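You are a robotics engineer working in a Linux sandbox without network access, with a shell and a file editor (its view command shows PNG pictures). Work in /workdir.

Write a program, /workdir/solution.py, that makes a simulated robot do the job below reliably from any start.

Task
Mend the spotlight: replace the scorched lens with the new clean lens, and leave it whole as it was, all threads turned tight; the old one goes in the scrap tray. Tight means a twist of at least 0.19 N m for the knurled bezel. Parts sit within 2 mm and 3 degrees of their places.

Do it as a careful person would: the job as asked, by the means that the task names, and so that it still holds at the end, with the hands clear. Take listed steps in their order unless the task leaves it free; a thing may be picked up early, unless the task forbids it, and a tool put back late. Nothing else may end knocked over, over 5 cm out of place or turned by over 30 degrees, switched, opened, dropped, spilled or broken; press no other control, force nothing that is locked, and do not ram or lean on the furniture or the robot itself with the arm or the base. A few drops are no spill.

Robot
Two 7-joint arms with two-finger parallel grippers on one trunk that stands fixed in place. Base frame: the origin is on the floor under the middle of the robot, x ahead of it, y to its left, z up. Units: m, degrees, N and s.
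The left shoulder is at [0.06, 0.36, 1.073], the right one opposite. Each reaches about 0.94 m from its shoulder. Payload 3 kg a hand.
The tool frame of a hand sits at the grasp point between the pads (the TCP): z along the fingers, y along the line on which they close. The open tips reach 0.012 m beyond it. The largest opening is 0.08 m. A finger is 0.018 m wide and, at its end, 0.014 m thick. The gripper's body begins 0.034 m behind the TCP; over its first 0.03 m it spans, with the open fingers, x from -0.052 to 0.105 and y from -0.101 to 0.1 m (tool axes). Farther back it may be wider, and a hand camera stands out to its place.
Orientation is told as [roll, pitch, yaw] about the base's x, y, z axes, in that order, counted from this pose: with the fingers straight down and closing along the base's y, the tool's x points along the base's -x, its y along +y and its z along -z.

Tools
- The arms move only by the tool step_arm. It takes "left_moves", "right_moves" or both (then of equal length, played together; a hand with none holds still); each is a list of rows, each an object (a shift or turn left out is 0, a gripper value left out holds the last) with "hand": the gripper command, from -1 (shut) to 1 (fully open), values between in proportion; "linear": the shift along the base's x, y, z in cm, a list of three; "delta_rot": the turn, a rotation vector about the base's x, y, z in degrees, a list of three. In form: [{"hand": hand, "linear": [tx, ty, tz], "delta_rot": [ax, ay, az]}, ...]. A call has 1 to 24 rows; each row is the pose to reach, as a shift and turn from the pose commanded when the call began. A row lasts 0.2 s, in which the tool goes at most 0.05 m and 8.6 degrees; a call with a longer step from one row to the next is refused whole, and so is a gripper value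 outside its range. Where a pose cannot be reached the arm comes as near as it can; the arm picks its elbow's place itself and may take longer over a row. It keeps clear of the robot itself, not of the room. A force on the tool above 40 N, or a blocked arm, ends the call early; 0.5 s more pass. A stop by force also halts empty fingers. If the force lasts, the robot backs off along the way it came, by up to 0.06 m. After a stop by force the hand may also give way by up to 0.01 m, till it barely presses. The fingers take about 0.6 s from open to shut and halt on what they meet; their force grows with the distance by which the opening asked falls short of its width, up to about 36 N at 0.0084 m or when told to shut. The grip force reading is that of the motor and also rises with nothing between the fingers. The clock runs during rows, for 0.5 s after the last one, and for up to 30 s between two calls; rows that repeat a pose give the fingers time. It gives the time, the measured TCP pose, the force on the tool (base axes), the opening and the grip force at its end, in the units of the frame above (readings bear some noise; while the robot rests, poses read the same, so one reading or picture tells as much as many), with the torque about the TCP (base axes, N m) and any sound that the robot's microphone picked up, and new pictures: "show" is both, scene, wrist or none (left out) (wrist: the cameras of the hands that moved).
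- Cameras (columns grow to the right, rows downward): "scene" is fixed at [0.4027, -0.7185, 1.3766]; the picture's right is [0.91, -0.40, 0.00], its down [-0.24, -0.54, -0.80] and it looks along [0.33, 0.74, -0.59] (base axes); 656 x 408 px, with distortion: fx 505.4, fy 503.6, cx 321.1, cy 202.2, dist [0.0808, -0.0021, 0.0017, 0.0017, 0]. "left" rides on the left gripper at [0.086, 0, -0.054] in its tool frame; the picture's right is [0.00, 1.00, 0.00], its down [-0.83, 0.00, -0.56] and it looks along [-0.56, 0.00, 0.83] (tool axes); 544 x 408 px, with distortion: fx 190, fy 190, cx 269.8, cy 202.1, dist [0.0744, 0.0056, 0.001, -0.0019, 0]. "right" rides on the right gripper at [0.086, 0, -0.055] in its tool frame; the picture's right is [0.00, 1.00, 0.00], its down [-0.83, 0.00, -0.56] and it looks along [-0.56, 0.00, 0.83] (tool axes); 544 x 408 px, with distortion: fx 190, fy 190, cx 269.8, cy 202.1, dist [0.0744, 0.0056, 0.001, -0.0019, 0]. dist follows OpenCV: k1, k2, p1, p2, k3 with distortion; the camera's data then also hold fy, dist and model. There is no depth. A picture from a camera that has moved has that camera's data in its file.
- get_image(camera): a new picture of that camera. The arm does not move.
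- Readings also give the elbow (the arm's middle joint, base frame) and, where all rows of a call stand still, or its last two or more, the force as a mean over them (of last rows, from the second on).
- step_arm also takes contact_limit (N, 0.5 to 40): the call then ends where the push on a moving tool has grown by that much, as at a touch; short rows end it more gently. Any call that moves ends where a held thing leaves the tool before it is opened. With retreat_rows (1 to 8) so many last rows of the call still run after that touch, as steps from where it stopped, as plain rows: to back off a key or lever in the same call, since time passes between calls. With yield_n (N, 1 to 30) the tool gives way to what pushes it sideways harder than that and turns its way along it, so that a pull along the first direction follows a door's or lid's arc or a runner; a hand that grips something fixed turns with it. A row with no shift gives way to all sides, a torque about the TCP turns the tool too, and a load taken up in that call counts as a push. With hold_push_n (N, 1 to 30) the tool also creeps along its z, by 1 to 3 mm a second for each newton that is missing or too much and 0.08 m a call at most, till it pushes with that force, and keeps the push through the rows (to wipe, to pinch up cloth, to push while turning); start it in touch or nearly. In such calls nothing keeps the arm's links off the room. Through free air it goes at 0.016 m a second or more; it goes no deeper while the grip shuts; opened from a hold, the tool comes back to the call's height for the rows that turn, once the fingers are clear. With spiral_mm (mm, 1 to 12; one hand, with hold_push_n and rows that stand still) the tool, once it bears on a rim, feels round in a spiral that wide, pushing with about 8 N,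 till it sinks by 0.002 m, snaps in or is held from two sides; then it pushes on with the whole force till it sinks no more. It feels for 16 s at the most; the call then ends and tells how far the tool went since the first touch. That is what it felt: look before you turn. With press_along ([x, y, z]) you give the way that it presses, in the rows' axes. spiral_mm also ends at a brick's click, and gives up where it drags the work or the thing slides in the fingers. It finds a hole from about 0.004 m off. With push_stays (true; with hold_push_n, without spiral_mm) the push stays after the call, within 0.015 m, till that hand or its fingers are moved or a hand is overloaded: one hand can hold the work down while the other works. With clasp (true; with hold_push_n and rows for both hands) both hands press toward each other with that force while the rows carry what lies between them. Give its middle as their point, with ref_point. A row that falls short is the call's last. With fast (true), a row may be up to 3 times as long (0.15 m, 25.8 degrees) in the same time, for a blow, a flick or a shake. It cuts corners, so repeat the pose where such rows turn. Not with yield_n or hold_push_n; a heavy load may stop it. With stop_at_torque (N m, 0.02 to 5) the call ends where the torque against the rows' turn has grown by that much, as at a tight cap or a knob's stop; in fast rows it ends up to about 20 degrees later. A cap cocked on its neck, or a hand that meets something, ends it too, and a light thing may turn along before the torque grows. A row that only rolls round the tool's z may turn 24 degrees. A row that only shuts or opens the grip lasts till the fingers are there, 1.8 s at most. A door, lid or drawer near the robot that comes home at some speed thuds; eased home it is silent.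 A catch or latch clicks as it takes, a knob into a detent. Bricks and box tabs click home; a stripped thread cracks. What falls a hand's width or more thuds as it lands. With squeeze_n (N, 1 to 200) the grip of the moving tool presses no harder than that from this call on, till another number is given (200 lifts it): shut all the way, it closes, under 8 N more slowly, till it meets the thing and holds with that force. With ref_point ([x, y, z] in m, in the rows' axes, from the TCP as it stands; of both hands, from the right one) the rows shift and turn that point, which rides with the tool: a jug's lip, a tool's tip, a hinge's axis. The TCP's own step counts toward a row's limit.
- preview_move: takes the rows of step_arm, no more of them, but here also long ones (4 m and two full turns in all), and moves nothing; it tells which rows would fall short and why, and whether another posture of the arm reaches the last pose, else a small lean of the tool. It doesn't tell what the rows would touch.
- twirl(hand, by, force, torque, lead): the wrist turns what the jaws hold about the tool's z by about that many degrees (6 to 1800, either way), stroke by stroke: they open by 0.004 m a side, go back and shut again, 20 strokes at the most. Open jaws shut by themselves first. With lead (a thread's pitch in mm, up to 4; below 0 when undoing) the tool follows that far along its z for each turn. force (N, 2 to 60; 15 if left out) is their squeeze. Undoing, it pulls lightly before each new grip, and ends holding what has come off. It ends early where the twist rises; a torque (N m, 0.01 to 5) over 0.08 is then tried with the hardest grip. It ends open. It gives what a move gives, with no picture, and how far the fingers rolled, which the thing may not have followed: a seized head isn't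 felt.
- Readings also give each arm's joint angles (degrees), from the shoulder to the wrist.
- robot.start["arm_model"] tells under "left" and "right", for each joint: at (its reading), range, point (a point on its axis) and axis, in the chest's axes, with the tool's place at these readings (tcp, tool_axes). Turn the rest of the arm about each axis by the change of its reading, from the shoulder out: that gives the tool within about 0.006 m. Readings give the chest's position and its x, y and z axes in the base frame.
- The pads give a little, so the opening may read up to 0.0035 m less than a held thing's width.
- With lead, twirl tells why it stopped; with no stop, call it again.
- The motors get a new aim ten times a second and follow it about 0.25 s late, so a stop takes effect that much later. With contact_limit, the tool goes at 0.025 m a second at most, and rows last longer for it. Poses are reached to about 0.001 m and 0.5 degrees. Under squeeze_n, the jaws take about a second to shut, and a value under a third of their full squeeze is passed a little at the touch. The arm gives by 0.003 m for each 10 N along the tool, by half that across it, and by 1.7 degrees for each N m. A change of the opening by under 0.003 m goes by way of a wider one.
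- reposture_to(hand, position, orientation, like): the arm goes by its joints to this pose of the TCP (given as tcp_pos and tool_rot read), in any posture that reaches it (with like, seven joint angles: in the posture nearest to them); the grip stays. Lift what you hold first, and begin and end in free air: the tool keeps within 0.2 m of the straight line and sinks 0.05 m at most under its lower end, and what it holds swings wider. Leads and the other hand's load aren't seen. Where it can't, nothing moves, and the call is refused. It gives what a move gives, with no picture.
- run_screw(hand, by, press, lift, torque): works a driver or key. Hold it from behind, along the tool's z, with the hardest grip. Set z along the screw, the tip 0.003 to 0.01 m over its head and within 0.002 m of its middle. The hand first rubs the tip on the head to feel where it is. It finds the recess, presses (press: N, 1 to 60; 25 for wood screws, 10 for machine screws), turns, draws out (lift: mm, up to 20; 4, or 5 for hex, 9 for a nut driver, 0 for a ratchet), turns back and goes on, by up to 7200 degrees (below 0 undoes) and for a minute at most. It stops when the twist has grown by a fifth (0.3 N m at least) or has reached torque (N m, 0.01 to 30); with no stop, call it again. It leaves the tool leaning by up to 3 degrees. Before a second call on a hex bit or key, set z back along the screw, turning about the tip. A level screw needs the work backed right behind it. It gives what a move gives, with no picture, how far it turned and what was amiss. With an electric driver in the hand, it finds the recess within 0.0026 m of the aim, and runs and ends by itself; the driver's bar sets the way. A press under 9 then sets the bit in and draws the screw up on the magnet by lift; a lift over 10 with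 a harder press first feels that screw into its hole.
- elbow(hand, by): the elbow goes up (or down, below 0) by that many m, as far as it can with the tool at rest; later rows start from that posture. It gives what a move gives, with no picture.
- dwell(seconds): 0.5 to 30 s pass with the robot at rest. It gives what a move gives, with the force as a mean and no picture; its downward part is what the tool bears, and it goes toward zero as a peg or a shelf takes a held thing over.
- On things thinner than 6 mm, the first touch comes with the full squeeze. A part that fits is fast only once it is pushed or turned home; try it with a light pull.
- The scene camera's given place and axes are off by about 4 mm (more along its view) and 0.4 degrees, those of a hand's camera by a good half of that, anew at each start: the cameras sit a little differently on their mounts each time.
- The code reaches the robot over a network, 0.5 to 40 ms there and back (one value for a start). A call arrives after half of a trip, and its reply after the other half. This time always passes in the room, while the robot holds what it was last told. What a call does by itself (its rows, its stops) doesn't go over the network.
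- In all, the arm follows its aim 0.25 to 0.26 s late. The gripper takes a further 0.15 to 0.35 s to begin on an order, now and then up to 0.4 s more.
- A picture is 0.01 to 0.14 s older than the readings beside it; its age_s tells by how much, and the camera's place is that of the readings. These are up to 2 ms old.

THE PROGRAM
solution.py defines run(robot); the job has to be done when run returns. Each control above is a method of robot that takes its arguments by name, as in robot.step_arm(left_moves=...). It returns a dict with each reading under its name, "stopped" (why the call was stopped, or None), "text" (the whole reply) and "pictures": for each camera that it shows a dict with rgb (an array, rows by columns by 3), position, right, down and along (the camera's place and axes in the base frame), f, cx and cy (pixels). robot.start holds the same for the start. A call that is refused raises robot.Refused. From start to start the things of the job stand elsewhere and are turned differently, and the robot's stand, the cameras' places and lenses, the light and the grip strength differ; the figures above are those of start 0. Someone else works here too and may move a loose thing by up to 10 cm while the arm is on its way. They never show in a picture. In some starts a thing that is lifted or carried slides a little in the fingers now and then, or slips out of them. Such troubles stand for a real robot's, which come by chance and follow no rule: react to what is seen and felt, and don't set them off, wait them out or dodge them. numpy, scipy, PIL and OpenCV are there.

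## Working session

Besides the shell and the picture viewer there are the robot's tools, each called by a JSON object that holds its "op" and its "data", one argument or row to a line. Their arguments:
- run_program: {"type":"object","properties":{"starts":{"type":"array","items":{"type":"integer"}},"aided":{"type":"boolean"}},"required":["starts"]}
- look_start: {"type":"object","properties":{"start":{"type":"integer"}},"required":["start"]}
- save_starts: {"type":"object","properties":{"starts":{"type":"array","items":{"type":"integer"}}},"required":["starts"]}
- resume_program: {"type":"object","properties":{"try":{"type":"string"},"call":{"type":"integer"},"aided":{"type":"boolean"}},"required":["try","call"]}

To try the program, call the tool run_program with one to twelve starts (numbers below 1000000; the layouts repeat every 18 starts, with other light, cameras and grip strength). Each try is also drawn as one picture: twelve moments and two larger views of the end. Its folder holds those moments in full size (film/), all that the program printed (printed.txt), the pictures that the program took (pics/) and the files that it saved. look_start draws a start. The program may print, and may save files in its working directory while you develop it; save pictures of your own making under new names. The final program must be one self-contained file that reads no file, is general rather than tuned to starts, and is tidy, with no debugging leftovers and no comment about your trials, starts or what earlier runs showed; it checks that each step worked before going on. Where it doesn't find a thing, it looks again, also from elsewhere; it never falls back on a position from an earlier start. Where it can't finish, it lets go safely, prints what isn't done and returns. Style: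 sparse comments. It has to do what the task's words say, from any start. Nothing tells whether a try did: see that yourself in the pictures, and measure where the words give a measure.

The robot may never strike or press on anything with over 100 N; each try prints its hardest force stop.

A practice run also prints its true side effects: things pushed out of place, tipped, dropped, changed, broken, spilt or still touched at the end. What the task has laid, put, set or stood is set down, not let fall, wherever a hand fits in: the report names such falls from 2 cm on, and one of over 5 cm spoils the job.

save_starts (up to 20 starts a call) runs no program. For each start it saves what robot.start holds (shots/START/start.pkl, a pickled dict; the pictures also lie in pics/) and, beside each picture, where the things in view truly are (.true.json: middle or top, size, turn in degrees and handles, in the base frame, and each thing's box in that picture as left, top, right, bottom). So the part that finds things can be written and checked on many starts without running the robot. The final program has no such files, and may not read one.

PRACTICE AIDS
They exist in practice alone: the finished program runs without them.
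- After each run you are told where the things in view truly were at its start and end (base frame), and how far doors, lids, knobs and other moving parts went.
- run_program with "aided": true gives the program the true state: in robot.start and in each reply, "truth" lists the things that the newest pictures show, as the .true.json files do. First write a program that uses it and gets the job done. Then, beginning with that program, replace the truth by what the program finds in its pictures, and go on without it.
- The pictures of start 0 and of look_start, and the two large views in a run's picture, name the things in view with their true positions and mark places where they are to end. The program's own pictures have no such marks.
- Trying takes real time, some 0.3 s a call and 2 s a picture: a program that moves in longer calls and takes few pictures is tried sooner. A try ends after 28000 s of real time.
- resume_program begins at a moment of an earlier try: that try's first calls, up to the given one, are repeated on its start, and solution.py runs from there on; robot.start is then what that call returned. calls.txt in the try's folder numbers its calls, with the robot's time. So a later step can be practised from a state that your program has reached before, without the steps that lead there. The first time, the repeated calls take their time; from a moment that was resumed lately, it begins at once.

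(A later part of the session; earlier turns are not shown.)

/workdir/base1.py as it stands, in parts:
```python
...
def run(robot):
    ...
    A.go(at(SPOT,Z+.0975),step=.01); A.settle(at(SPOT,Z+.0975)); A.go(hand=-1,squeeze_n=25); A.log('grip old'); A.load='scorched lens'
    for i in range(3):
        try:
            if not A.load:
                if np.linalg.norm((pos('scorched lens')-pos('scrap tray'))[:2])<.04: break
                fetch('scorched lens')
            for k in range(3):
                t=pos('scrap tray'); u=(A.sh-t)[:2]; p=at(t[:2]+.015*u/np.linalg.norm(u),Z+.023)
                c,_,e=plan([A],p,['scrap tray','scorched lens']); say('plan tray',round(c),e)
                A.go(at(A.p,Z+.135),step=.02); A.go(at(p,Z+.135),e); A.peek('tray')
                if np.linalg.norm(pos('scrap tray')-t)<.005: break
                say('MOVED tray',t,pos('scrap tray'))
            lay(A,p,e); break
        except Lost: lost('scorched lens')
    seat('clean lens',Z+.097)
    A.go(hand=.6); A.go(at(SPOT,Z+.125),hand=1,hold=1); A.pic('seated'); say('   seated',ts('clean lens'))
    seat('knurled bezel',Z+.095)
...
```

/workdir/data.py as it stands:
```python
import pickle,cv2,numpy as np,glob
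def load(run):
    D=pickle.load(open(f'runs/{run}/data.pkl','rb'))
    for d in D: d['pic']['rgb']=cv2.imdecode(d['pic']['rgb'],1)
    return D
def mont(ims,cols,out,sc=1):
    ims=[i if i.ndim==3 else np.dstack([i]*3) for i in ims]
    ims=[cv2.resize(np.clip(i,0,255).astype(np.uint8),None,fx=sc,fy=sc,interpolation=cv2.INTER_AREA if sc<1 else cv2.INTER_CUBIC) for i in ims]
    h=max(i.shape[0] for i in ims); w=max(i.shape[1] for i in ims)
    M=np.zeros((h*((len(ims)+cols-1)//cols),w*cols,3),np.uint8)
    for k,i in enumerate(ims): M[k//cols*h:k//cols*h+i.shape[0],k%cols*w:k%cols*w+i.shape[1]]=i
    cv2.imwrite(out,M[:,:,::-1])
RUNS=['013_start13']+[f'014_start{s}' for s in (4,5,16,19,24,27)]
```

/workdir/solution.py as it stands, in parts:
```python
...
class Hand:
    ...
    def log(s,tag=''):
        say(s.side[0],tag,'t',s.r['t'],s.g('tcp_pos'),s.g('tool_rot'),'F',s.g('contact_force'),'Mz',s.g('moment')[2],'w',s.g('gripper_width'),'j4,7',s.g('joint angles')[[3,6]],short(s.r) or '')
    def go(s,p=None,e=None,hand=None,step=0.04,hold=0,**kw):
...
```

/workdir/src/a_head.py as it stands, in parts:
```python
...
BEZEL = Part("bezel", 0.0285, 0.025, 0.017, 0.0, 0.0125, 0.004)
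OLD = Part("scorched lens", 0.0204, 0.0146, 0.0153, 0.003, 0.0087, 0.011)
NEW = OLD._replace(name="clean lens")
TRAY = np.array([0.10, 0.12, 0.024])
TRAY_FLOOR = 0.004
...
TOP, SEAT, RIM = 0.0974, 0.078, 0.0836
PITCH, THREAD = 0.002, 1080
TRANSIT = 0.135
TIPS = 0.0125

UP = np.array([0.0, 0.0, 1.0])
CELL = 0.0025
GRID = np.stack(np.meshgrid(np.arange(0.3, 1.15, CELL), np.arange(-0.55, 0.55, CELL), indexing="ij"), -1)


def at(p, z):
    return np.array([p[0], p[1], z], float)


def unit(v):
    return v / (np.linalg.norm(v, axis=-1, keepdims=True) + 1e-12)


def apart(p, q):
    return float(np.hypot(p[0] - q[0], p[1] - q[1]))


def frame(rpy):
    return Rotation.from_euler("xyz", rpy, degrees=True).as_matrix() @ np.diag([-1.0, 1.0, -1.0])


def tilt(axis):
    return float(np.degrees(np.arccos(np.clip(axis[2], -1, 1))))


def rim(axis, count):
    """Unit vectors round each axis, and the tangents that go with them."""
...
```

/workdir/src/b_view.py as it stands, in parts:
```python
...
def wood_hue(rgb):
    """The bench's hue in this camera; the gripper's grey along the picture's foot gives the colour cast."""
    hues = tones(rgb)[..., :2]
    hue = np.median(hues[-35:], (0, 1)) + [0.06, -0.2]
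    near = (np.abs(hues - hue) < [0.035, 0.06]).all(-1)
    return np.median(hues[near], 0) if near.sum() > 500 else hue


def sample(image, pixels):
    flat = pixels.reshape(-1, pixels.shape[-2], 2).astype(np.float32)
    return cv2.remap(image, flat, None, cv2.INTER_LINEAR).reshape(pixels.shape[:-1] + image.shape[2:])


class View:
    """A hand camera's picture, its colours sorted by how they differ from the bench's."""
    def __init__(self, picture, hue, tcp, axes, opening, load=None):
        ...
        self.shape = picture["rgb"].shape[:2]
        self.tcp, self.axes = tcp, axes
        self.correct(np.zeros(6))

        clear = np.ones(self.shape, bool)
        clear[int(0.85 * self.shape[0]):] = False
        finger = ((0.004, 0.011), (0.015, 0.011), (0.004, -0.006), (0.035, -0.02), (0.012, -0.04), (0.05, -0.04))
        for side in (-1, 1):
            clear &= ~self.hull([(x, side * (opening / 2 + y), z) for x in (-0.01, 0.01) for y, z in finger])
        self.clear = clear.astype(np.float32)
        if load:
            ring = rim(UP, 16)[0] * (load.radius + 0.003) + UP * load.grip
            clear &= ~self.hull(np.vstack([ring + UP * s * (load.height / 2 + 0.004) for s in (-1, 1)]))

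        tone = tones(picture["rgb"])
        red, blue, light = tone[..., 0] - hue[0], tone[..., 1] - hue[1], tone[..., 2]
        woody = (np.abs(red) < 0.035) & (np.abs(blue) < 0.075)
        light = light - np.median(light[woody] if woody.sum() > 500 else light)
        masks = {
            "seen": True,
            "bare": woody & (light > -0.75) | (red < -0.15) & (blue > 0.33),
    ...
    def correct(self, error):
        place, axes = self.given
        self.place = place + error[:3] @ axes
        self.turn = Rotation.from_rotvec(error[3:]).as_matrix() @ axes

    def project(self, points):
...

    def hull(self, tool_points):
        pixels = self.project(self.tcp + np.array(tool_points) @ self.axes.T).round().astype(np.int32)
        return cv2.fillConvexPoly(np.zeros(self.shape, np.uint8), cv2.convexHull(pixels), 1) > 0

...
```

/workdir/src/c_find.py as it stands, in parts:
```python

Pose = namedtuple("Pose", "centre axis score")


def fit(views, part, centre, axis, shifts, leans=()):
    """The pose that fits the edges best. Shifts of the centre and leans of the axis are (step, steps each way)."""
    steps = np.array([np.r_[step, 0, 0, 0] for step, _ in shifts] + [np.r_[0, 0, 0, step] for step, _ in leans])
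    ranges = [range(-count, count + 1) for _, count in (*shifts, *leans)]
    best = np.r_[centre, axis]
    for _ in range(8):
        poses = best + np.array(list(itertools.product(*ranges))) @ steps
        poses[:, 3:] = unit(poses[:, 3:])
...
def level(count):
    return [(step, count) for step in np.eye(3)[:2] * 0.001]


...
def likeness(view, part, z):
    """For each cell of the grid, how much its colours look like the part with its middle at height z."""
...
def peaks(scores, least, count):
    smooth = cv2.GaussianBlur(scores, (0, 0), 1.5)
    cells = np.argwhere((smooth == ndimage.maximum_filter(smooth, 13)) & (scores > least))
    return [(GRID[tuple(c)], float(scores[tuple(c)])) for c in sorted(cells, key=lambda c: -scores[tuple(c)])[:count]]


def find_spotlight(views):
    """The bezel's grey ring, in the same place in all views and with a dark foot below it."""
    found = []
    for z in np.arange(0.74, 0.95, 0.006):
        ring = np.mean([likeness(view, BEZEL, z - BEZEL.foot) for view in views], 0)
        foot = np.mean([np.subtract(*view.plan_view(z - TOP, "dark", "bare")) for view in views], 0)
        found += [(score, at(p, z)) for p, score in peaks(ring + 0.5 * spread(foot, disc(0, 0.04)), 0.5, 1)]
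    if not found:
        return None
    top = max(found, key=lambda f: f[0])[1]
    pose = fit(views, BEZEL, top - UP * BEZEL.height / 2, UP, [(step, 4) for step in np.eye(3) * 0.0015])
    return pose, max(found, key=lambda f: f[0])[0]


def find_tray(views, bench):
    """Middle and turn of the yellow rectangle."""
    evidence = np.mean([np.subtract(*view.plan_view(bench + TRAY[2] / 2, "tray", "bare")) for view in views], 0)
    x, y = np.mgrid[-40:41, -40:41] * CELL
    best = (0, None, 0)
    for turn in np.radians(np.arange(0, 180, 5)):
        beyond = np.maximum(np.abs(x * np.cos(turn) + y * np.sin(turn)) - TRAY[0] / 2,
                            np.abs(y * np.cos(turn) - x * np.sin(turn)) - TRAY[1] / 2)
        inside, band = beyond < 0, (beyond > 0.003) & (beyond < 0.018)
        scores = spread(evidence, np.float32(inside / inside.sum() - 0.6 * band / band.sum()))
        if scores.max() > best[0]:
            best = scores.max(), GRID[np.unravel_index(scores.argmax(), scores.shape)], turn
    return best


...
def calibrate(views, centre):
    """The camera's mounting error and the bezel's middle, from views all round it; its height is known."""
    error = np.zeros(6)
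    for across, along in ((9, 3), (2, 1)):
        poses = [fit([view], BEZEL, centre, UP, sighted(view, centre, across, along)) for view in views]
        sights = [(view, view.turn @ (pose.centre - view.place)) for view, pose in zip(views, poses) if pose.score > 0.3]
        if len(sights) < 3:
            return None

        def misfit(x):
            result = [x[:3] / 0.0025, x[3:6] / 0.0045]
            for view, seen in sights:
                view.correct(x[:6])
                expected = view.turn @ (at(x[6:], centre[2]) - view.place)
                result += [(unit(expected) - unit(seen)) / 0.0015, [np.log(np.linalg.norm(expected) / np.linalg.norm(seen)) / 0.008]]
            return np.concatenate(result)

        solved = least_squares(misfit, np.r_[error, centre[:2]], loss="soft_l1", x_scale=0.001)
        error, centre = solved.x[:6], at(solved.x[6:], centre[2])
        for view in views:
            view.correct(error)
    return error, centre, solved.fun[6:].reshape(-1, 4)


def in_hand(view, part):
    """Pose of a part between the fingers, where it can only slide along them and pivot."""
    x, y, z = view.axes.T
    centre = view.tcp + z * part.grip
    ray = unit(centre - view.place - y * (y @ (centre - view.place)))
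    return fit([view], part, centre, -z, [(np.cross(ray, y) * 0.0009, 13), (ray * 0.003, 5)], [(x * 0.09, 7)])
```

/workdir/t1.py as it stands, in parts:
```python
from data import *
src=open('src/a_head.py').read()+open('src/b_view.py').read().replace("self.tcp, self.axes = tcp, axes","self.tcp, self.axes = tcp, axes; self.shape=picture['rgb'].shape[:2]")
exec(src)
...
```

```bash
cd /workdir && python - <<'E'
s=open('src/b_view.py').read()
s=s.replace('''            clear &= ~self.hull([(x, side * (opening / 2 + y), z) for x in (-0.01, 0.01) for y, z in finger])''',
'''            corners = [(x, side * (opening / 2 + y), z) for x in (-0.01, 0.01) for y, z in finger]
            clear &= ~self.hull(tcp + corners @ axes.T)''')
s=s.replace('''            ring = rim(UP, 16)[0] * (load.radius + 0.003) + UP * load.grip
            clear &= ~self.hull(np.vstack([ring + UP * s * (load.height / 2 + 0.004) for s in (-1, 1)]))''',
'''            clear &= ~self.hull(tcp + (drum(load.radius + 0.003, load.foot + 0.003) + UP * load.grip) @ axes.T)''')
s=s.replace('''    def hull(self, tool_points):
        pixels = self.project(self.tcp + np.array(tool_points) @ self.axes.T).round().astype(np.int32)''','''    def hull(self, points):
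        pixels = self.project(points).round().astype(np.int32)''')
open('src/b_view.py','w').write(s)

s=open('src/a_head.py').read()
s=s.replace('''PITCH, THREAD = 0.002, 1080
TRANSIT = 0.135
TIPS = 0.0125
''','''TRANSIT = 0.135

PITCH, THREAD, STROKE = 0.002, 1080, 240
TWIST = 0.38
SQUEEZE = 25
TIPS = 0.0125
REACH = 0.713
LEANS = (0, 12, -12, 22, -22, 30, -28, 38, 45)
''')
s+='''
def drum(radius, half_height):
    ring = rim(UP, 16)[0] * radius
    return np.vstack([ring - UP * half_height, ring + UP * half_height])


def block(*spans, gap=0.014):
    sides = [np.linspace(low, high, int(np.ceil((high - low) / gap)) + 1) for low, high in spans]
    return np.array(list(itertools.product(*sides)))


GRIPPER = np.vstack([block((-0.03, 0.03), (-0.101, 0.101), (-0.1, -0.034)),
                     block((-0.052, -0.03), (-0.03, 0.03), (-0.1, -0.045)),
                     block((0.03, 0.111), (-0.016, 0.016), (-0.085, -0.048)),
                     block((-0.045, 0.045), (-0.045, 0.045), (-0.25, -0.1), gap=0.03)])


def hand_points(opening):
    finger = np.vstack([block((-0.009, 0.009), (0.0, 0.014), (-0.006, 0.012), gap=0.007),
                        block((-0.009, 0.009), (0.006, 0.027), (-0.034, -0.018), gap=0.008)]) + [0, opening / 2, 0]
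    return np.vstack([GRIPPER, finger, finger * [1, -1, 1]])


class Hitch(Exception):
    """A step did not work out; it may be tried again."""


class Slipped(Hitch):
    """The held part has left the fingers."""

'''
open('src/a_head.py','w').write(s)

s=open('src/c_find.py').read()
a=s.index('    if not found:'); b=s.index('def find_tray')
s=s[:a]+'''    if not found:
        return None
    top = max(found, key=lambda f: f[0])[1]
    pose = fit(views, BEZEL, top - UP * BEZEL.foot, UP, [(step, 4) for step in np.eye(3) * 0.0015])
    return pose.centre if pose.score > 0.4 else None


'''+s[b:]
s=s.replace('''    best = (0, None, 0)
''','''    best, tray = 0.75, None
''').replace('''        if scores.max() > best[0]:
            best = scores.max(), GRID[np.unravel_index(scores.argmax(), scores.shape)], turn
    return best
''','''        if scores.max() > best:
            best, tray = scores.max(), Tray(GRID[np.unravel_index(scores.argmax(), scores.shape)], turn)
    return tray
''').replace('''        beyond = np.maximum(np.abs(x * np.cos(turn) + y * np.sin(turn)) - TRAY[0] / 2,
                            np.abs(y * np.cos(turn) - x * np.sin(turn)) - TRAY[1] / 2)
''','''        beyond = Tray((0, 0), turn).beyond(cells)
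''').replace("    x, y = np.mgrid[-40:41, -40:41] * CELL\n","    cells = np.dstack(np.mgrid[-40:41, -40:41]) * CELL\n")
s=s.replace('''Pose = namedtuple("Pose", "centre axis score")
''','''Pose = namedtuple("Pose", "centre axis score")


class Tray(namedtuple("Tray", "centre turn")):
    def beyond(self, points):
        """How far the points lie outside the rim; below 0 inside."""
        x, y = points[..., 0] - self.centre[0], points[..., 1] - self.centre[1]
        cos, sin = np.cos(self.turn), np.sin(self.turn)
        return np.maximum(np.abs(x * cos + y * sin) - TRAY[0] / 2, np.abs(y * cos - x * sin) - TRAY[1] / 2)
''')
s=s.replace("    return error, centre, solved.fun[6:].reshape(-1, 4)","    return error, centre")
s=s.replace('''        if len(sights) < 3:
            return None
''','''        if len(sights) < 3:
            raise Hitch("the bezel is not seen clearly from close by")
''')
open('src/c_find.py','w').write(s)
E
cat > src/d_hand.py <<'E'


class Hand:
    """One arm. p and e are the commanded TCP place and roll, pitch, yaw; the yaw is not wrapped."""

    def __init__(self, robot, side):
        self.robot, self.side, self.reply = robot, side, robot.start
        self.sign = 1 if side == "right" else -1
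        self.shoulder = np.array(robot.start["chest position"]) + [0.06, -0.36 * self.sign, 0]
        self.hue, self.camera_error = None, np.zeros(6)
        self.load, self.hang, self.lean = None, 0.0, 0.0
        self.parked = False
        self.sync()

    def read(self, name):
        return np.array(self.reply[f"{self.side}_{name}"], float)

    def bearing(self, p):
        return float(np.degrees(np.arctan2(p[1] - self.shoulder[1], p[0] - self.shoulder[0])))

    def yaws(self, p):
        """The least and greatest yaw that the wrist allows at p, with some room to spare."""
        return sorted(self.bearing(p) + self.sign * np.array([-70, 170]))

    def stretch(self, p, e):
        z = frame(e)[:, 2]
        wrist = p - 0.207 * z - self.shoulder
        return np.linalg.norm(wrist - 0.088 * unit(wrist - z * (wrist @ z)))

    def sync(self):
        self.p, self.e = self.read("tcp_pos"), self.read("tool_rot")
        rough = self.bearing(self.p) - self.sign * self.read("joint angles")[6]
        self.e[2] += 360 * np.round((rough - self.e[2]) / 360)

    def step(self, rows, **options):
        """Plays the rows and tells whether they ran to their end."""
        self.parked = False
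        self.reply = self.robot.step_arm(**{f"{self.side}_moves": rows}, **options)
        stopped = self.reply["stopped"] or ""
        log(self, rows, options)  #DBG
        if stopped:
            self.sync()
        if self.load and ("left the tool" in stopped or self.read("gripper_width") < 0.008):
            part, self.load = self.load, None
            raise Slipped(part, self.read("tcp_pos"))
        return not stopped

    def rest(self, **options):
        return self.step([{"linear": [0, 0, 0]}] * 2, **options)

    def follow(self, waypoints, stride=0.04, swing=8, **options):
        path, (p, e) = [], (self.p, self.e)
        for q, a in waypoints:
            count = max(1, int(np.ceil(max(np.linalg.norm(q - p) / stride, np.linalg.norm(a - e) / swing))))
            path += [(p + (q - p) * k / count, e + (a - e) * k / count) for k in range(1, count + 1)]
            p, e = q, a
        while path:
            count = min(24, len(path))
            while abs(path[count - 1][1][2] - self.e[2]) > 170:
                count -= 1
            rows = [{"linear": list(100 * (q - self.p)),
                     "delta_rot": list(Rotation.from_matrix(frame(a) @ frame(self.e).T).as_rotvec(degrees=True))}
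                    for q, a in path[:count]]
            (self.p, self.e), path = path[count - 1], path[count:]
            if not self.step(rows, **options):
                return False
            if np.linalg.norm(self.read("tcp_pos") - self.p) > 0.004:
                self.rest()
            if np.linalg.norm(self.read("tcp_pos") - self.p) > 0.006:
                self.sync()
                raise Hitch(f"the {self.side} arm fell short")
        return True

    def go(self, p=None, e=None, **options):
        p, e = self.p if p is None else p, self.e if e is None else e
        return self.follow([(np.array(p, float), np.array(e, float))], **options)

    def move(self, p=None, e=None, **options):
        if not self.go(p, e, **options):
            raise Hitch(f"the {self.side} hand met something")

    def roll(self, yaw, swing=24, **options):
        """Turns the upright hand about its own axis."""
        if np.abs(self.e[:2]).max() > 0.01:
            self.move(e=[0, 0, self.e[2]])
        return self.go(e=[0, 0, yaw], swing=swing, **options)

    def settle(self, p):
        """Takes up the last millimetre that friction leaves."""
        self.move(p)
        for _ in range(3):
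            miss = p - self.read("tcp_pos")
            if np.hypot(*miss[:2]) < 0.0006 and abs(miss[2]) < 0.001:
                break
            self.step([{"linear": list(65 * miss)}])

    def lower(self, z):
        if not self.go(at(self.p, z), stride=0.005, contact_limit=4):
            raise Hitch(f"the {self.side} hand met something on its way down")

    def feel(self, z):
        """Goes down slowly, to z at most; the TCP's height at the touch, or None."""
        if self.go(at(self.p, z), stride=0.0015, contact_limit=3):
            return None
        return float(self.read("tcp_pos")[2])

    def open(self, width=0.08):
        self.load = None
        self.step([{"hand": float(np.clip(width / 0.04 - 1, -1, 1))}])

    def shut(self, part):
        self.step([{"hand": -1}], squeeze_n=SQUEEZE)
        if abs(self.read("gripper_width") - 2 * part.radius) > 0.004:
            self.open()
            raise Hitch(f"the fingers did not close on the {part.name}")

    def look(self):
        self.rest(show="wrist")
        picture = self.reply["pictures"][self.side]
        if self.hue is None:
            self.hue = wood_hue(picture["rgb"])
        view = View(picture, self.hue, self.read("tcp_pos"), frame(self.read("tool_rot")),
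                    float(self.read("gripper_width")), self.load)
        view.correct(self.camera_error)
        keep(self)  #DBG
        return view
E
cat > src/e_bench.py <<'E'


class Bench:
    """What is known of the bench: its height, where the things are, and how tall the clutter on it is."""

    def __init__(self, z, spot):
        self.z, self.spot = z, spot
        self.parts, self.tray = {}, None
        self.clutter = np.full(GRID.shape[:2], 0.12, np.float32)

    def carve(self, view):
        """Where a line of sight ends on the bare bench or in the tray, nothing stands as high as that line."""
        if view.place[2] < self.z + 0.13:
            return
        mirror = view.hull(at(self.spot, self.z + SEAT) + drum(0.034, 0.024))
        bare = view.masks["bare"] * ~mirror
        bare, low = (cv2.erode(mask, np.ones((4, 4))) for mask in (bare, bare + view.masks["tray"]))
        for height in (0.0, 0.015, 0.03, 0.045, 0.06, 0.08, 0.1):
            pixels = view.project(np.dstack([GRID, np.full(GRID.shape[:2], self.z + height)]))
            free = sample(bare if height < TRAY[2] else low, pixels) > 0.9
            self.clutter[free] = np.minimum(self.clutter[free], height)

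    def on_bench(self):
        """How far each cell lies behind the front edge."""
        wood = ndimage.binary_opening(self.clutter == 0, iterations=3)
        edge = ndimage.median_filter(np.where(wood.any(0), wood.argmax(0), 0), 121)
        return GRID[..., 0] - GRID[edge, 0, 0]

    def heights(self, without=None):
        heights = np.where(self.on_bench() > 0.01, self.clutter, 0)
        from_spot = np.linalg.norm(GRID - self.spot, axis=-1)
        heights[from_spot < 0.068] = 0.004
        if self.tray:
            beyond = self.tray.beyond(GRID)
            heights[beyond < 0.008] = 0
            heights[beyond < 0] = TRAY[2]
            heights[beyond < -0.004] = TRAY_FLOOR
        for part, pose in self.parts.items():
            off = np.linalg.norm(GRID - pose.centre[:2], axis=-1)
            if part is without:
                near = (off < part.radius + 0.01) & (self.tray.beyond(GRID) > 0 if self.tray else True)
                heights[near] = 0
            else:
                heights[off < part.radius] = pose.centre[2] - self.z + part.foot
        heights[from_spot < 0.035] = TOP
        return heights

    def ground(self, p):
        """The height of what a part at p lies on."""
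        if self.tray and self.tray.beyond(np.asarray(p)) < -0.01:
            return self.z + TRAY_FLOOR
        return self.z

    def on_spotlight(self, p):
        return apart(p, self.spot) < 0.03

    def locate(self, views, part, hint=None):
        """A part that lies flat on the bench or in the tray; close to the hint, less evidence will do."""
        scores = np.mean([likeness(view, part, self.z + part.foot) for view in views], 0)
        best, found = 1.5, None
        for p, alike in peaks(scores, 0.3, 4):
            pose = fit(views, part, at(p, self.ground(p) + part.foot), UP, level(9))
            off = apart(p, self.spot if hint is None else hint)
            score = alike + 2 * pose.score + 0.3 * (off < 0.015) - 2 * max(0.0, off - 0.25)
            say('      cand', part.name, p, round(alike, 2), round(pose.score, 2), round(score, 2))  #DBG
            if score > best and not self.on_spotlight(p):
                best, found = score, pose
        return found


def widen(heights, margin):
    size = 2 * int(round(margin / CELL)) + 1
    return cv2.dilate(heights, cv2.getStructuringElement(cv2.MORPH_ELLIPSE, (size, size)))


def least_height(heights, p, points):
    """How high over the bench the TCP must be at p for these points round it to clear the heights."""
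    cells = np.round((points[:, :2] + p[:2] - GRID[0, 0]) / CELL).astype(int)
    rows, columns = np.clip(cells, 0, np.array(heights.shape) - 1).T
    return float((heights[rows, columns] - points[:, 2]).max())
E
cat > src/f_job.py <<'E'


Plan = namedtuple("Plan", "cost hand p e")


class Job:
    def __init__(self, robot):
        self.hands = [Hand(robot, "left"), Hand(robot, "right")]
        self.arm = self.bench = self.top_reading = None
        self.last_seen, self.failed_plans = {}, []
        self.to_undo, self.scrapped = THREAD, False

    # Looking

    def look(self, hand):
        view = hand.look()
        self.bench.carve(view)
        return view

    def note(self, part, pose):
        if pose:
            self.bench.parts[part], self.last_seen[part] = pose, pose.centre
        else:
            self.bench.parts.pop(part, None)
        return pose

    def spot_part(self, view, part):
        return self.note(part, self.bench.locate([view], part, self.last_seen.get(part)))

    def spot_tray(self, view):
        tray = find_tray([view], self.bench.z)
        say('      tray', tray)  #DBG
        self.bench.tray = tray or self.bench.tray
        return tray

    def views_round(self, hint):
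        """Pictures of a place from above, then from other sides and with the other hand."""
        first = min(self.hands, key=lambda hand: (not hand.load, hand.parked))
        for hand in (first, *(h for h in self.hands if h is not first and not first.load)):
            self.use(hand)
            for shift, turn, height in ((0, 0, 0.19), (0, 85, 0.19), (0, 170, 0.22), (0.1, -50, 0.28), (0.1, 50, 0.28)):
                p = at(hint, self.bench.z + height) - shift * unit(at(hint - hand.shoulder, 0))
                p[0] = min(p[0], self.bench.spot[0] + 0.03)
                while hand.stretch(p, [0, 0, 0]) > REACH - 0.03:
                    p -= 0.01 * unit(at(p - hand.shoulder, 0))
                self.rise(hand)
                hand.move(p, [0, 0, hand.bearing(p) + hand.sign * turn])
                yield self.look(hand)

    def search(self, part):
        bench = self.bench
        for view in self.views_round(self.last_seen.get(part, at(bench.spot, 0))):
            self.spot_tray(view)
            if self.spot_part(view, part):
                return bench.parts[part]
            seated = at(bench.spot, bench.z + SEAT + part.foot)
            if any(bench.on_spotlight(p) for p, _ in peaks(likeness(view, part, seated[2] + 0.004), 0.55, 3)):
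                return self.note(part, Pose(seated, UP, 0))
        raise Hitch(f"the {part.name} is not to be seen")

    def search_tray(self):
        hint = at(self.bench.tray.centre if self.bench.tray else self.bench.spot, 0)
        if not any(self.spot_tray(view) for view in self.views_round(hint)):
            raise Hitch("the scrap tray is not to be seen")

    # Moving about

    def rise(self, hand):
        if hand.p[2] < self.bench.z + TRANSIT - 0.002:
            hand.move(at(hand.p, self.bench.z + TRANSIT), stride=0.025)

    def park(self, hand):
        if not hand.parked:
            if self.bench:
                self.rise(hand)
            hand.move(hand.shoulder * [1, 1.25, 1] + [0.36, 0, -0.02], [0, 0, 0])
            hand.parked = True

    def use(self, hand):
        for other in self.hands:
            if other is not hand:
                self.park(other)

    def hover(self, hand, p, e):
        self.use(hand)
        self.rise(hand)
        hand.move(at(p, self.bench.z + TRANSIT), e)

    def carry(self, hand, p, e):
        """Takes the load to above p, no higher than the things on the way call for."""
        bench, part = self.bench, hand.load
        heights = widen(bench.heights(), 0.012)
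        count = int(max(apart(p, hand.p) / 0.012, np.linalg.norm(e - hand.e) / 6)) + 2
        places, turns = np.linspace(hand.p, p, count), np.linspace(hand.e, e, count)
        body, load = hand_points(2 * part.radius), drum(part.radius, 0) - UP * hand.hang
        need = [least_height(heights, q, np.vstack([body @ frame(a).T, load])) for q, a in zip(places, turns)]
        need = np.minimum(ndimage.maximum_filter1d(need, 3) + 0.015, TRANSIT) + bench.z
        need[-1] = max(need[-1], p[2] + 0.015)
        need = np.minimum(np.maximum.accumulate(need), np.maximum.accumulate(need[::-1])[::-1])
        if not hand.follow([(at(q, z), a) for q, z, a in zip(places, need, turns)], stride=0.02):
            raise Hitch(f"the {part.name} met something on its way")

    def plan(self, hands, p, opening, leans, without=None, level_lean=0):
        """The hand and orientation that reach p with most room and least lean; None if p is out of reach."""
        heights = self.bench.heights(without)
        tight, roomy = widen(heights, 0.004), widen(heights + 0.01 * (heights > 0.01), 0.02)
        points, plans = hand_points(opening), []
        for hand, lean in itertools.product(hands, leans):
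            q = p + UP * 0.003 * (lean != 0)
            for yaw in np.linspace(*hand.yaws(p), 25):
                e = np.array([0, lean, yaw])
                if hand.stretch(q, e) > REACH:
                    continue
                round_tcp = points @ frame(e).T
                clash, crowd = (max(0, least_height(h, q, round_tcp) + self.bench.z - q[2]) for h in (tight, roomy))
                cost = (100 * (clash > 0.001) + 3000 * clash + 200 * crowd + 0.02 * abs(yaw - hand.e[2])
                        + 20 * (lean != level_lean) + 0.7 * abs(lean - level_lean) + 35 * (hand is not hands[0]))
                cost += 60 * sum(old.hand is hand and apart(old.p, q) < 0.02 and np.abs(old.e - e).max() < 25
                                 for old in self.failed_plans)
                plans.append(Plan(cost, hand, q, e))
        return min(plans, key=lambda plan: plan.cost, default=None)

    def descend(self, plan, z):
        try:
            plan.hand.lower(z)
        except Slipped:
            raise
        except Hitch:
            self.failed_plans.append(plan)
            raise

    # Picking up and setting down

    def take(self, hand, part, hang):
        hand.shut(part)
        hand.load, hand.hang, hand.lean = part, hang, round(hand.e[1])
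        self.note(part, None)

    def pick(self, part, hands):
        """Grips the part wherever it lies, looking at it again on the way down in case it was moved."""
        bench, opening = self.bench, min(0.08, 2 * part.radius + 0.022)
        for _ in range(5):
            pose = bench.parts.get(part) or self.search(part)
            if bench.on_spotlight(pose.centre):
                return self.pick_off_spotlight(part)
            plan = self.plan(hands, pose.centre + UP * part.grip, opening, LEANS, without=part)
            say('   plan', part.name, plan and (round(plan.cost), plan.hand.side, plan.p, plan.e))  #DBG
            if not plan:
                self.note(part, None)
                raise Hitch(f"the {part.name} is out of reach")
            hand = plan.hand
            self.hover(hand, plan.p, plan.e)
            hand.open(opening)
            for height in (0.045, 0.0):
                view = self.look(hand)
                self.spot_tray(view)
                seen = self.spot_part(view, part)
                if not seen or apart(seen.centre, pose.centre) > 0.008:
                    break
                hand.settle(at(seen.centre, hand.p[2]))
                self.descend(plan, plan.p[2] + height)
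            else:
                hand.settle(at(seen.centre, plan.p[2]))
                self.take(hand, part, plan.p[2] - seen.centre[2] + part.foot)
                return hand
        raise Hitch(f"the {part.name} is not where it was seen")

    def over_spotlight(self, yaw=None):
        low, high = self.arm.yaws(self.bench.spot)
        yaw = np.clip(self.arm.e[2], low, high) if yaw is None else yaw
        self.hover(self.arm, self.bench.spot, [0, 0, yaw])

    def pick_off_spotlight(self, part):
        """Shutting the fingers one way and then across it centres a part that lies askew."""
        bench, hand = self.bench, self.arm
        grip = at(bench.spot, bench.z + SEAT + part.foot + part.grip)
        low, high = hand.yaws(bench.spot)
        self.over_spotlight()
        hand.open()
        askew = bench.parts[part].score == 0
        self.note(part, None)
        hand.settle(at(grip, hand.p[2]))
        hand.lower(grip[2] + 0.003 * askew)
        if askew:
            hand.shut(part)
            hand.open()
            hand.roll(hand.e[2] + (90 if hand.e[2] < (low + high) / 2 else -90))
            hand.shut(part)
            hand.open()
        hand.settle(grip)
        self.take(hand, part, part.foot + part.grip)
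        return hand

    def holder(self, part):
        return next((hand for hand in self.hands if hand.load is part), None)

    def touch_down(self, plan):
        """Lowers the load onto the place; it is an obstacle if it touches too high."""
        hand = plan.hand
        self.descend(plan, min(hand.p[2], plan.p[2] + 0.012))
        z = hand.feel(plan.p[2] - 0.015)
        if z is None or z > plan.p[2] + 0.012:
            self.failed_plans.append(plan)
            raise Hitch(f"the {hand.load.name} did not come down where it should")

    def release(self, hand, play):
        part = hand.load
        self.last_seen[part] = hand.p.copy()
        hand.open(2 * part.radius + play)
        hand.move(hand.p + UP * 0.06, stride=0.02)
        return self.spot_part(self.look(hand), part)

    def lay_aside(self, hand, taker):
        """Sets the load down on a free piece of bench where the taker can grip it upright."""
        bench, part = self.bench, hand.load
        self.use(hand)
        for _ in range(3):
            room = ndimage.distance_transform_edt(bench.heights() < 0.01) * CELL
            room = np.minimum(room, bench.on_bench())
            from_spot = np.linalg.norm(GRID - bench.spot, axis=-1)
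            merit = np.minimum(room, 0.075) - 0.15 * np.abs(from_spot - 0.12) - (room < part.radius + 0.012)
            for one, limit in ((taker, 0.78), (hand, 0.78 + 0.003 * abs(hand.lean))):
                merit -= np.linalg.norm(GRID - one.shoulder[:2], axis=-1) > limit
            options = []
            while merit.max() > -0.1 and len(options) < 8:
                cell = np.unravel_index(merit.argmax(), merit.shape)
                down = self.plan([hand], at(GRID[cell], bench.z + hand.hang), 2 * part.radius + 0.016, [hand.lean],
                                 level_lean=hand.lean)
                up = self.plan([taker], at(GRID[cell], bench.z + part.foot + part.grip), 0.08, [0])
                if down and up:
                    options.append((down.cost + up.cost - 600 * merit[cell], len(options), down))
                merit -= np.linalg.norm(GRID - GRID[cell], axis=-1) < 0.025
            if not options:
                raise Hitch(f"there is no free place for the {part.name}")
            plan = min(options)[2]
            say('   aside', part.name, round(plan.cost), plan.p, plan.e, [round(o[0]) for o in options])  #DBG
            self.carry(hand, plan.p, plan.e)
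            view = self.look(hand)
            self.spot_tray(view)
            below = at(plan.p, bench.z + 0.005) + drum(part.radius + 0.01, 0)
            if max(sample(view.masks[key], view.project(below)).mean() for key in ("tray", NEW)) < 0.1:
                self.touch_down(plan)
                return self.release(hand, 0.016)
            self.failed_plans.append(plan)
        raise Hitch(f"there is no free place for the {part.name}")

    def seat(self, part):
        """Puts the part on the spotlight and lets go once it has sunk to its place."""
        bench, arm = self.bench, self.arm
        for _ in range(3):
            hand = self.holder(part) or self.pick(part, self.hands)
            if hand is arm and hand.lean == 0:
                break
            self.lay_aside(hand, arm)
        else:
            raise Hitch(f"the {part.name} cannot be gripped upright")
        self.use(arm)
        low, high = arm.yaws(bench.spot)
        seated = at(bench.spot, bench.z + SEAT + part.foot)
        self.carry(arm, seated + UP * part.grip, np.array([0, 0, np.clip(arm.e[2], low, high)]))

        view = self.look(arm)
        pose = in_hand(view, part)
        slide = pose.centre - view.tcp - view.axes[:, 2] * part.grip
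        ray = unit(pose.centre - view.place)
        slide -= ray * np.clip(slide @ ray, -0.003, 0.003)
        say('   in hand', part.name, 1000 * view.axes.T @ slide, round(tilt(pose.axis), 1), round(pose.score, 2))  #DBG
        if tilt(pose.axis) > 6 or abs(slide[2]) > 0.005 or np.linalg.norm(slide) > 0.008:
            self.lay_aside(arm, arm)
            raise Hitch(f"the {part.name} has slid in the fingers")

        aim = seated + UP * part.grip - slide
        clear = 0.012 if part is NEW else 0.024
        arm.settle(at(aim, arm.p[2]))
        arm.settle(aim + UP * clear)
        home = max(aim[2], bench.z + RIM + TIPS if part is NEW else 0) + 0.0025
        z = arm.feel(aim[2] - 0.006)
        for width in (4, 7):
            if z is not None and z > home:
                arm.step([{"linear": [0, 0, 0]}] * 3, hold_push_n=8, spiral_mm=width)
                arm.sync()
                z = arm.p[2]
        say('   seat', part.name, z and round(1000 * (z - aim[2]), 1), 1000 * (arm.p - aim))  #DBG
        if z is None or z > home:
            self.lay_aside(arm, arm)
            raise Hitch(f"the {part.name} does not go onto its seat")
        arm.open(2 * part.radius + 0.022)
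        self.note(part, Pose(seated, UP, 0))

    def gauge(self, opening):
        """The height of what stands on the spotlight, felt with the fingertips."""
        bench, arm = self.bench, self.arm
        arm.move(at(arm.p, bench.z + TOP + TIPS + 0.012))
        arm.open(opening)
        arm.settle(at(bench.spot, bench.z + TOP + TIPS + 0.012))
        z = arm.feel(bench.z + TOP + TIPS - 0.012)
        arm.move(at(bench.spot, bench.z + TOP + 0.028))
        arm.open()
        if z is None:
            raise Hitch("nothing is felt on top of the spotlight")
        return z - TIPS

    # The thread

    def grip_bezel(self, yaw, left_to_turn):
        bench, arm = self.bench, self.arm
        grip = at(bench.spot, bench.z + TOP - BEZEL.foot + BEZEL.grip + PITCH * np.clip(left_to_turn, 0, THREAD) / 360)
        arm.open()
        arm.roll(yaw)
        if arm.p[2] > grip[2] + 0.005:
            arm.settle(at(grip, arm.p[2]))
            arm.lower(grip[2])
        arm.settle(grip)
        arm.shut(BEZEL)

    def unscrew(self):
        """Undoes the bezel stroke by stroke until a light pull lifts it."""
        arm = self.arm
        low, high = arm.yaws(self.bench.spot)
        if apart(arm.p, self.bench.spot) > 0.005:
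            self.over_spotlight(low)
        for _ in range(THREAD // STROKE + 4):
            self.grip_bezel(low, THREAD - self.to_undo)
            arm.roll(low + 32, swing=8, stop_at_torque=1.2) and arm.roll(high, stop_at_torque=1.2)
            self.to_undo -= arm.e[2] - low
            if self.to_undo <= 0:
                arm.load, arm.hang, arm.lean = BEZEL, BEZEL.foot + BEZEL.grip, 0
                if arm.go(arm.p + UP * 0.008, stride=0.002, contact_limit=6):
                    return
                arm.load = None
        raise Hitch("the bezel does not come off its thread")

    def screw_on(self):
        """Turns the bezel until the twist is well over the least asked; the angle turned, or None if it stays loose."""
        arm = self.arm
        low, high = arm.yaws(self.bench.spot)
        turned = 0
        while turned < THREAD + 2 * STROKE:
            self.grip_bezel(high, THREAD - turned)
            brisk = np.clip(THREAD - 120 - turned, 0, STROKE)
            free = brisk < 10 or arm.roll(high - brisk, swing=24 if turned else 12, stop_at_torque=0.3)
            if free and arm.e[2] > low + 1:
                free = arm.roll(low, swing=6, stop_at_torque=0.15)
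            # A stop lets the wrist spring back, so the last of the twist is put on in small steps.
            for _ in range(0 if free else 18):
                arm.roll(arm.e[2] - 2)
                if arm.read("moment")[2] > TWIST:
                    arm.rest()
                    if arm.read("moment")[2] > TWIST - 0.06:
                        turned += high - arm.e[2]
                        arm.open()
                        return turned
            turned += max(high - arm.e[2], 30)
        arm.open()
        return None

    # The steps

    def survey(self):
        views = []
        for ahead, aside, up in ((0.58, 0.19, -0.04), (0.5, 0.17, 0.04), (0.62, 0.25, 0.04), (0.42, 0.22, 0.0)):
            for hand in sorted(self.hands, key=lambda hand: -abs(hand.p[1])):
                hand.go([hand.shoulder[0] + ahead, -aside * hand.sign, hand.shoulder[2] + up], [0, 0, 0])
                hand.open()
            views += [hand.look() for hand in self.hands]
            centre = find_spotlight(views[-2:])
            if centre is not None:
                break
        else:
            raise Hitch("the spotlight is not to be seen")
        say('   spotlight', centre)  #DBG
        self.bench = bench = Bench(centre[2] + BEZEL.foot - TOP, centre[:2])
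        self.hands.sort(key=lambda hand: apart(hand.shoulder, centre))
        self.arm = arm = self.hands[0]

        self.use(arm)
        low, high = arm.yaws(centre)
        arm.move(at(centre, bench.z + TOP + 0.08), [0, 0, arm.bearing(centre)])
        close = [arm.look()]
        arm.roll(high)
        arm.lower(bench.z + TOP + 0.03)
        for yaw in np.linspace(high, low, 4):
            arm.roll(yaw)
            close.append(arm.look())
        bench.spot = calibrate(close, centre)[1][:2]
        bench.z = self.gauge(0.044) - TOP
        arm.camera_error, centre = calibrate(close, at(bench.spot, bench.z + TOP - BEZEL.foot))
        bench.spot = centre[:2]
        say('   calibrated', bench.z, bench.spot, 1000 * arm.camera_error)  #DBG

        for view in views + close:
            bench.carve(view)
        bench.tray = find_tray(views[-2:], bench.z)
        for some in (views[-2:], *([view] for view in views + close)):
            if self.note(NEW, bench.locate(some, NEW)):
                break
        self.note(OLD, Pose(at(bench.spot, bench.z + SEAT + OLD.foot), UP, 1))
        if not bench.tray:
            self.search_tray()
        if NEW not in bench.parts:
            self.search(NEW)

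    def remove_bezel(self):
        if BEZEL not in self.last_seen and not self.holder(BEZEL):
            self.unscrew()
        if not self.holder(BEZEL):
            if not self.bench.on_spotlight(self.search(BEZEL).centre):
                return
            self.pick(BEZEL, self.hands)
        self.lay_aside(self.holder(BEZEL), self.arm)

    def plan_tray(self, hand):
        tray, plans = self.bench.tray, []
        for shift in (0, 0.014):
            p = at(tray.centre, self.bench.z + TRAY_FLOOR + hand.hang) - shift * unit(at(tray.centre - hand.shoulder[:2], 0))
            leans = {lean for lean in LEANS if abs(lean - hand.lean) <= 30} | {hand.lean}
            plans.append(self.plan([hand], p, 2 * OLD.radius + 0.008, sorted(leans), level_lean=hand.lean))
        plans = [plan._replace(cost=plan.cost + 3 * k) for k, plan in enumerate(plans) if plan]
        return min(plans, key=lambda plan: plan.cost, default=None)

    def scrap_old_lens(self):
        bench = self.bench
        hand = self.holder(OLD) or self.pick(OLD, self.hands)
        for _ in range(5):
            plan, tray = self.plan_tray(hand), bench.tray
            say('   plan tray', plan and (round(plan.cost), plan.hand.side, plan.p, plan.e))  #DBG
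            if not plan:
                other = self.hands[hand is self.arm]
                self.lay_aside(hand, other)
                hand = self.pick(OLD, [other])
                continue
            self.carry(hand, plan.p, plan.e)
            for last in (False, True):
                seen = self.spot_tray(self.look(hand))
                if not seen:
                    self.search_tray()
                if not seen or apart(seen.centre, tray.centre) > 0.01:
                    break
                if not last:
                    self.touch_down(plan)
            else:
                pose = self.release(hand, 0.008) or self.search(OLD)
                if bench.tray.beyond(pose.centre) > -0.015:
                    raise Hitch("the scorched lens is not in the tray")
                return
        raise Hitch("the scrap tray is not where it was seen")

    def fit_clean_lens(self):
        bench = self.bench
        self.seat(NEW)
        shoulder = self.gauge(0.034) - bench.z
        pose = fit([self.look(self.arm)], NEW, bench.parts[NEW].centre, UP, level(6))
        say('   lens', round(shoulder, 4), 1000 * (pose.centre[:2] - bench.spot), round(pose.score, 2))  #DBG
        if abs(shoulder - (SEAT + NEW.foot + NEW.height / 2)) > 0.0016 or apart(pose.centre, bench.spot) > 0.003:
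            raise Hitch("the clean lens does not lie flat in its seat")

    def fit_bezel(self):
        if self.to_undo > 0:
            self.unscrew()
        self.seat(BEZEL)
        self.to_undo = THREAD
        turned = self.screw_on()
        proud = self.gauge(0.044) - self.bench.z - TOP
        say('   screwed', turned, round(1000 * proud, 2))  #DBG
        if turned is None or proud > 0.001:
            self.to_undo = THREAD - 360 * proud / PITCH + 180
            raise Hitch("the bezel is not down and tight")

    def check_tray(self):
        if self.holder(OLD) or self.bench.tray.beyond(self.search(OLD).centre) > -0.012:
            self.scrap_old_lens()

    def attempt(self, step):
        for tries_left in range(5, -1, -1):
            try:
                return step()
            except Hitch as hitch:
                say('HITCH', step.__name__, repr(hitch))  #DBG
                if isinstance(hitch, Slipped):
                    part, place = hitch.args
                    self.note(part, None)
                    self.last_seen[part] = place
                    for hand in self.hands:
                        if not hand.parked:
                            hand.open()
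                    hitch = Hitch(f"the {part.name} slipped from the fingers")
                if not tries_left:
                    raise hitch

    def withdraw(self):
        for hand in self.hands:
            if hand.load:
                self.lay_aside(hand, hand)
        for hand in sorted(self.hands, key=lambda hand: hand.parked):
            if not hand.parked:
                hand.open(min(0.08, hand.read("gripper_width") + 0.012))
            self.park(hand)


def run(robot):
    job = Job(robot)
    steps = [("find the spotlight, the clean lens and the tray", job.survey),
             ("take the bezel off", job.remove_bezel),
             ("put the scorched lens in the scrap tray", job.scrap_old_lens),
             ("put the clean lens in", job.fit_clean_lens),
             ("screw the bezel on tight", job.fit_bezel),
             ("see that the scorched lens is still in the tray", job.check_tray)]
    try:
        while steps:
            say('==', steps[0][0])  #DBG
            job.attempt(steps[0][1])
            steps.pop(0)
        print("Done: the clean lens is in, the bezel is tight and the scorched lens is in the tray.")
    except (Hitch, robot.Refused) as reason:
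        print(f"Stopped: {reason}. Not done: {'; '.join(name for name, _ in steps)}.")
    try:
        job.attempt(job.withdraw)
    except (Hitch, robot.Refused) as reason:
        print(f"The hands are not clear: {reason}.")
E
cat > src/z_dbg.py <<'E'


import pickle, time
np.set_printoptions(suppress=True, linewidth=220, precision=4)
LOG = open('log.txt', 'w'); CALLS = open('moves.txt', 'w'); DATA = []; NOW = [0, 0]
def say(*a):
    print(f'[{NOW[1]} {NOW[0]}]', *a, file=LOG); LOG.flush(); print(*a, file=CALLS)
def log(h, rows, options):
    r = h.reply; NOW[0] = r['t']; NOW[1] += 1
    extra = [l[:130] for l in r['text'].split('\n') if not l.startswith(('left', 'right', 'chest', 't:', 'picture', 'new pic'))]
    print(NOW[1], h.side[0], r['t'], len(rows), rows[-1].get('hand', ''), options or '', h.read('tcp_pos'), h.read('tool_rot'), 'F', h.read('contact_force'), 'Mz', h.read('moment')[2], 'w', h.read('gripper_width'), extra or '', file=CALLS); CALLS.flush()
    if any('heard' in l for l in extra): say('HEARD', extra)
def keep(h):
    d = dict(h.reply['pictures'][h.side]); d['rgb'] = cv2.imencode('.png', d['rgb'])[1]
    DATA.append(dict(tag=NOW[1], cam=h.side, pic=d, truth=h.reply.get('truth'), tcp=h.read('tcp_pos'), rot=h.read('tool_rot'), w=h.read('gripper_width'), load=h.load and h.load.name, err=h.camera_error, hue=h.hue))
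    pickle.dump(DATA, open('data.pkl', 'wb'))
    if h.reply.get('truth'): say('      truth', [(t['name'][:5], t['centre'], t['tilt']) for t in h.reply['truth'] if t['name'] in ('knurled bezel', 'scorched lens', 'clean lens', 'scrap tray')])
E
cat > build.py <<'E'
import sys,glob
mode=sys.argv[1] if len(sys.argv)>1 else 'dbg'
s=''.join(open(f).read() for f in sorted(glob.glob('src/[a-f]_*.py')))
if mode=='final': s=''.join(l for l in s.splitlines(True) if '#DBG' not in l)
else:
    s+=open('src/z_dbg.py').read()
    for f in sys.argv[2:]: s+='\n'+open(f).read()
open('solution.py','w').write(s); compile(s,'solution.py','exec'); print(len(s.splitlines()),'lines')
E
python build.py; python -m pyflakes solution.py 2>&1 | head
```

```text
1069 lines
python3.13: No module named pyflakes
```

```bash
cd /workdir && python - <<'E'
s=open('src/d_hand.py').read()
s=s.replace("def roll(self, yaw, swing=24, **options):","def roll(self, yaw, swing=22, **options):")
open('src/d_hand.py','w').write(s)
s=open('src/f_job.py').read()
s=s.replace("""[0, 0, 0])
                hand.open()
""","""[0, 0, 0])
""")
s=s.replace("""            arm.roll(low + 32, swing=8, stop_at_torque=1.2) and arm.roll(high, stop_at_torque=1.2)
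""","""            arm.roll(high, swing=10 if self.to_undo >= THREAD else 22, stop_at_torque=1.2)
""")
s=s.replace("swing=24 if turned else 12","swing=22 if turned else 12")
s=s.replace("""                p = at(hint, self.bench.z + height) - shift""","""                p = at(hint, self.bench.z + (TRANSIT if hand.load else height)) - shift""")
s=s.replace("""                if not seen or apart(seen.centre, tray.centre) > 0.01:
                    break
""","""                if not seen or (seen.beyond(plan.p) > -0.022 if last else apart(seen.centre, tray.centre) > 0.01):
                    break
""")
open('src/f_job.py','w').write(s)
E
python build.py
```

```text
1068 lines
```

{"op": "run_program", "data": {
  "starts": [27],
  "aided": true
}}

```text
start 27: the program ran to its end; ended at 303 s after 213 calls; force stops 0; side effects: none; picture: runs/017_start27/film.png
truly, at the start (base frame, m): clean lens middle [0.583, -0.069, 0.749], turned 173.0 degrees; knurled bezel middle [0.765, -0.11, 0.825], turned -90.0 degrees; scorched lens middle [0.765, -0.11, 0.827], turned -90.0 degrees; scrap top [0.625, -0.186, 0.744], turned -76.0 degrees; yellow plug middle [0.629, -0.402, 0.746], turned -90.0 degrees; red plug middle [0.585, -0.459, 0.746], turned -90.0 degrees; blue plug middle [0.673, -0.414, 0.746], turned -90.0 degrees; glow paint jar middle [0.67, 0.28, 0.767], turned -90.0 degrees; red tape gun middle [0.734, 0.156, 0.769], turned 2.0 degrees; scrap tray middle [0.625, -0.186, 0.752], turned -76.0 degrees; green plug middle [0.717, -0.452, 0.746], turned -90.0 degrees; cobweb pack middle [0.77, 0.28, 0.758], turned -2.0 degrees
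truly, at the end (base frame, m): clean lens middle [0.583, -0.069, 0.749], turned 173.0 degrees; knurled bezel middle [0.677, -0.02, 0.753], turned 20.0 degrees; scorched lens middle [0.786, -0.227, 0.749], turned 118.0 degrees; scrap top [0.625, -0.186, 0.744], turned -76.0 degrees; red plug middle [0.585, -0.459, 0.746], turned -90.0 degrees; wall kit carton back bottom flap middle [0.626, 0.45, 0.751], turned to 0.0 degrees (shut 90.0, open 0.0); wall kit carton right bottom flap middle [0.63, 0.42, 0.744], turned to -0.0 degrees (shut 90.0, open 0.0); yellow plug middle [0.629, -0.402, 0.746], turned -90.0 degrees; blue plug middle [0.673, -0.414, 0.746], turned -90.0 degrees; wall kit carton front bottom flap middle [0.626, 0.6, 0.742], turned to 0.0 degrees (shut 90.0, open 0.0); wall kit carton left bottom flap middle [0.63, 0.63, 0.748], turned to 0.0 degrees (shut 90.0, open 0.0); glow paint jar middle [0.67, 0.28, 0.767], turned -90.0 degrees; wall kit carton back wall middle [0.715, 0.45, 0.751], turned to 178.0 degrees (shut 90.0, open 0.0); wall kit carton right wall middle [0.715, 0.42, 0.744], turned to 2.0 degrees (shut 90.0, open 0.0); green plug middle [0.717, -0.452, 0.746], turned -90.0 degrees
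truly, parts that move: wall kit carton right bottom flap turns from 90 (shut) to 0 (open) degrees: -0 at the start, -0 to -0 on the way, -0 at the end; wall kit carton right wall turns from 90 (shut) to 0 (open) degrees: 2 at the start, 2 to 2 on the way, 2 at the end; wall kit carton back bottom flap turns from 90 (shut) to 0 (open) degrees: 0 at the start, 0 to 0 on the way, 0 at the end; wall kit carton back wall turns from 90 (shut) to 0 (open) degrees: 178 at the start, 178 to 178 on the way, 178 at the end; wall kit carton front bottom flap turns from 90 (shut) to 0 (open) degrees: 0 at the start, 0 to 0 on the way, 0 at the end; wall kit carton left bottom flap turns from 90 (shut) to 0 (open) degrees: 0 at the start, 0 to 0 on the way, 0 at the end
Stopped: the scrap tray is not where it was seen. Not done: put the scorched lens in the scrap tray; put the clean lens in; screw the bezel on tight; see that the scorched lens is still in the tray.
```

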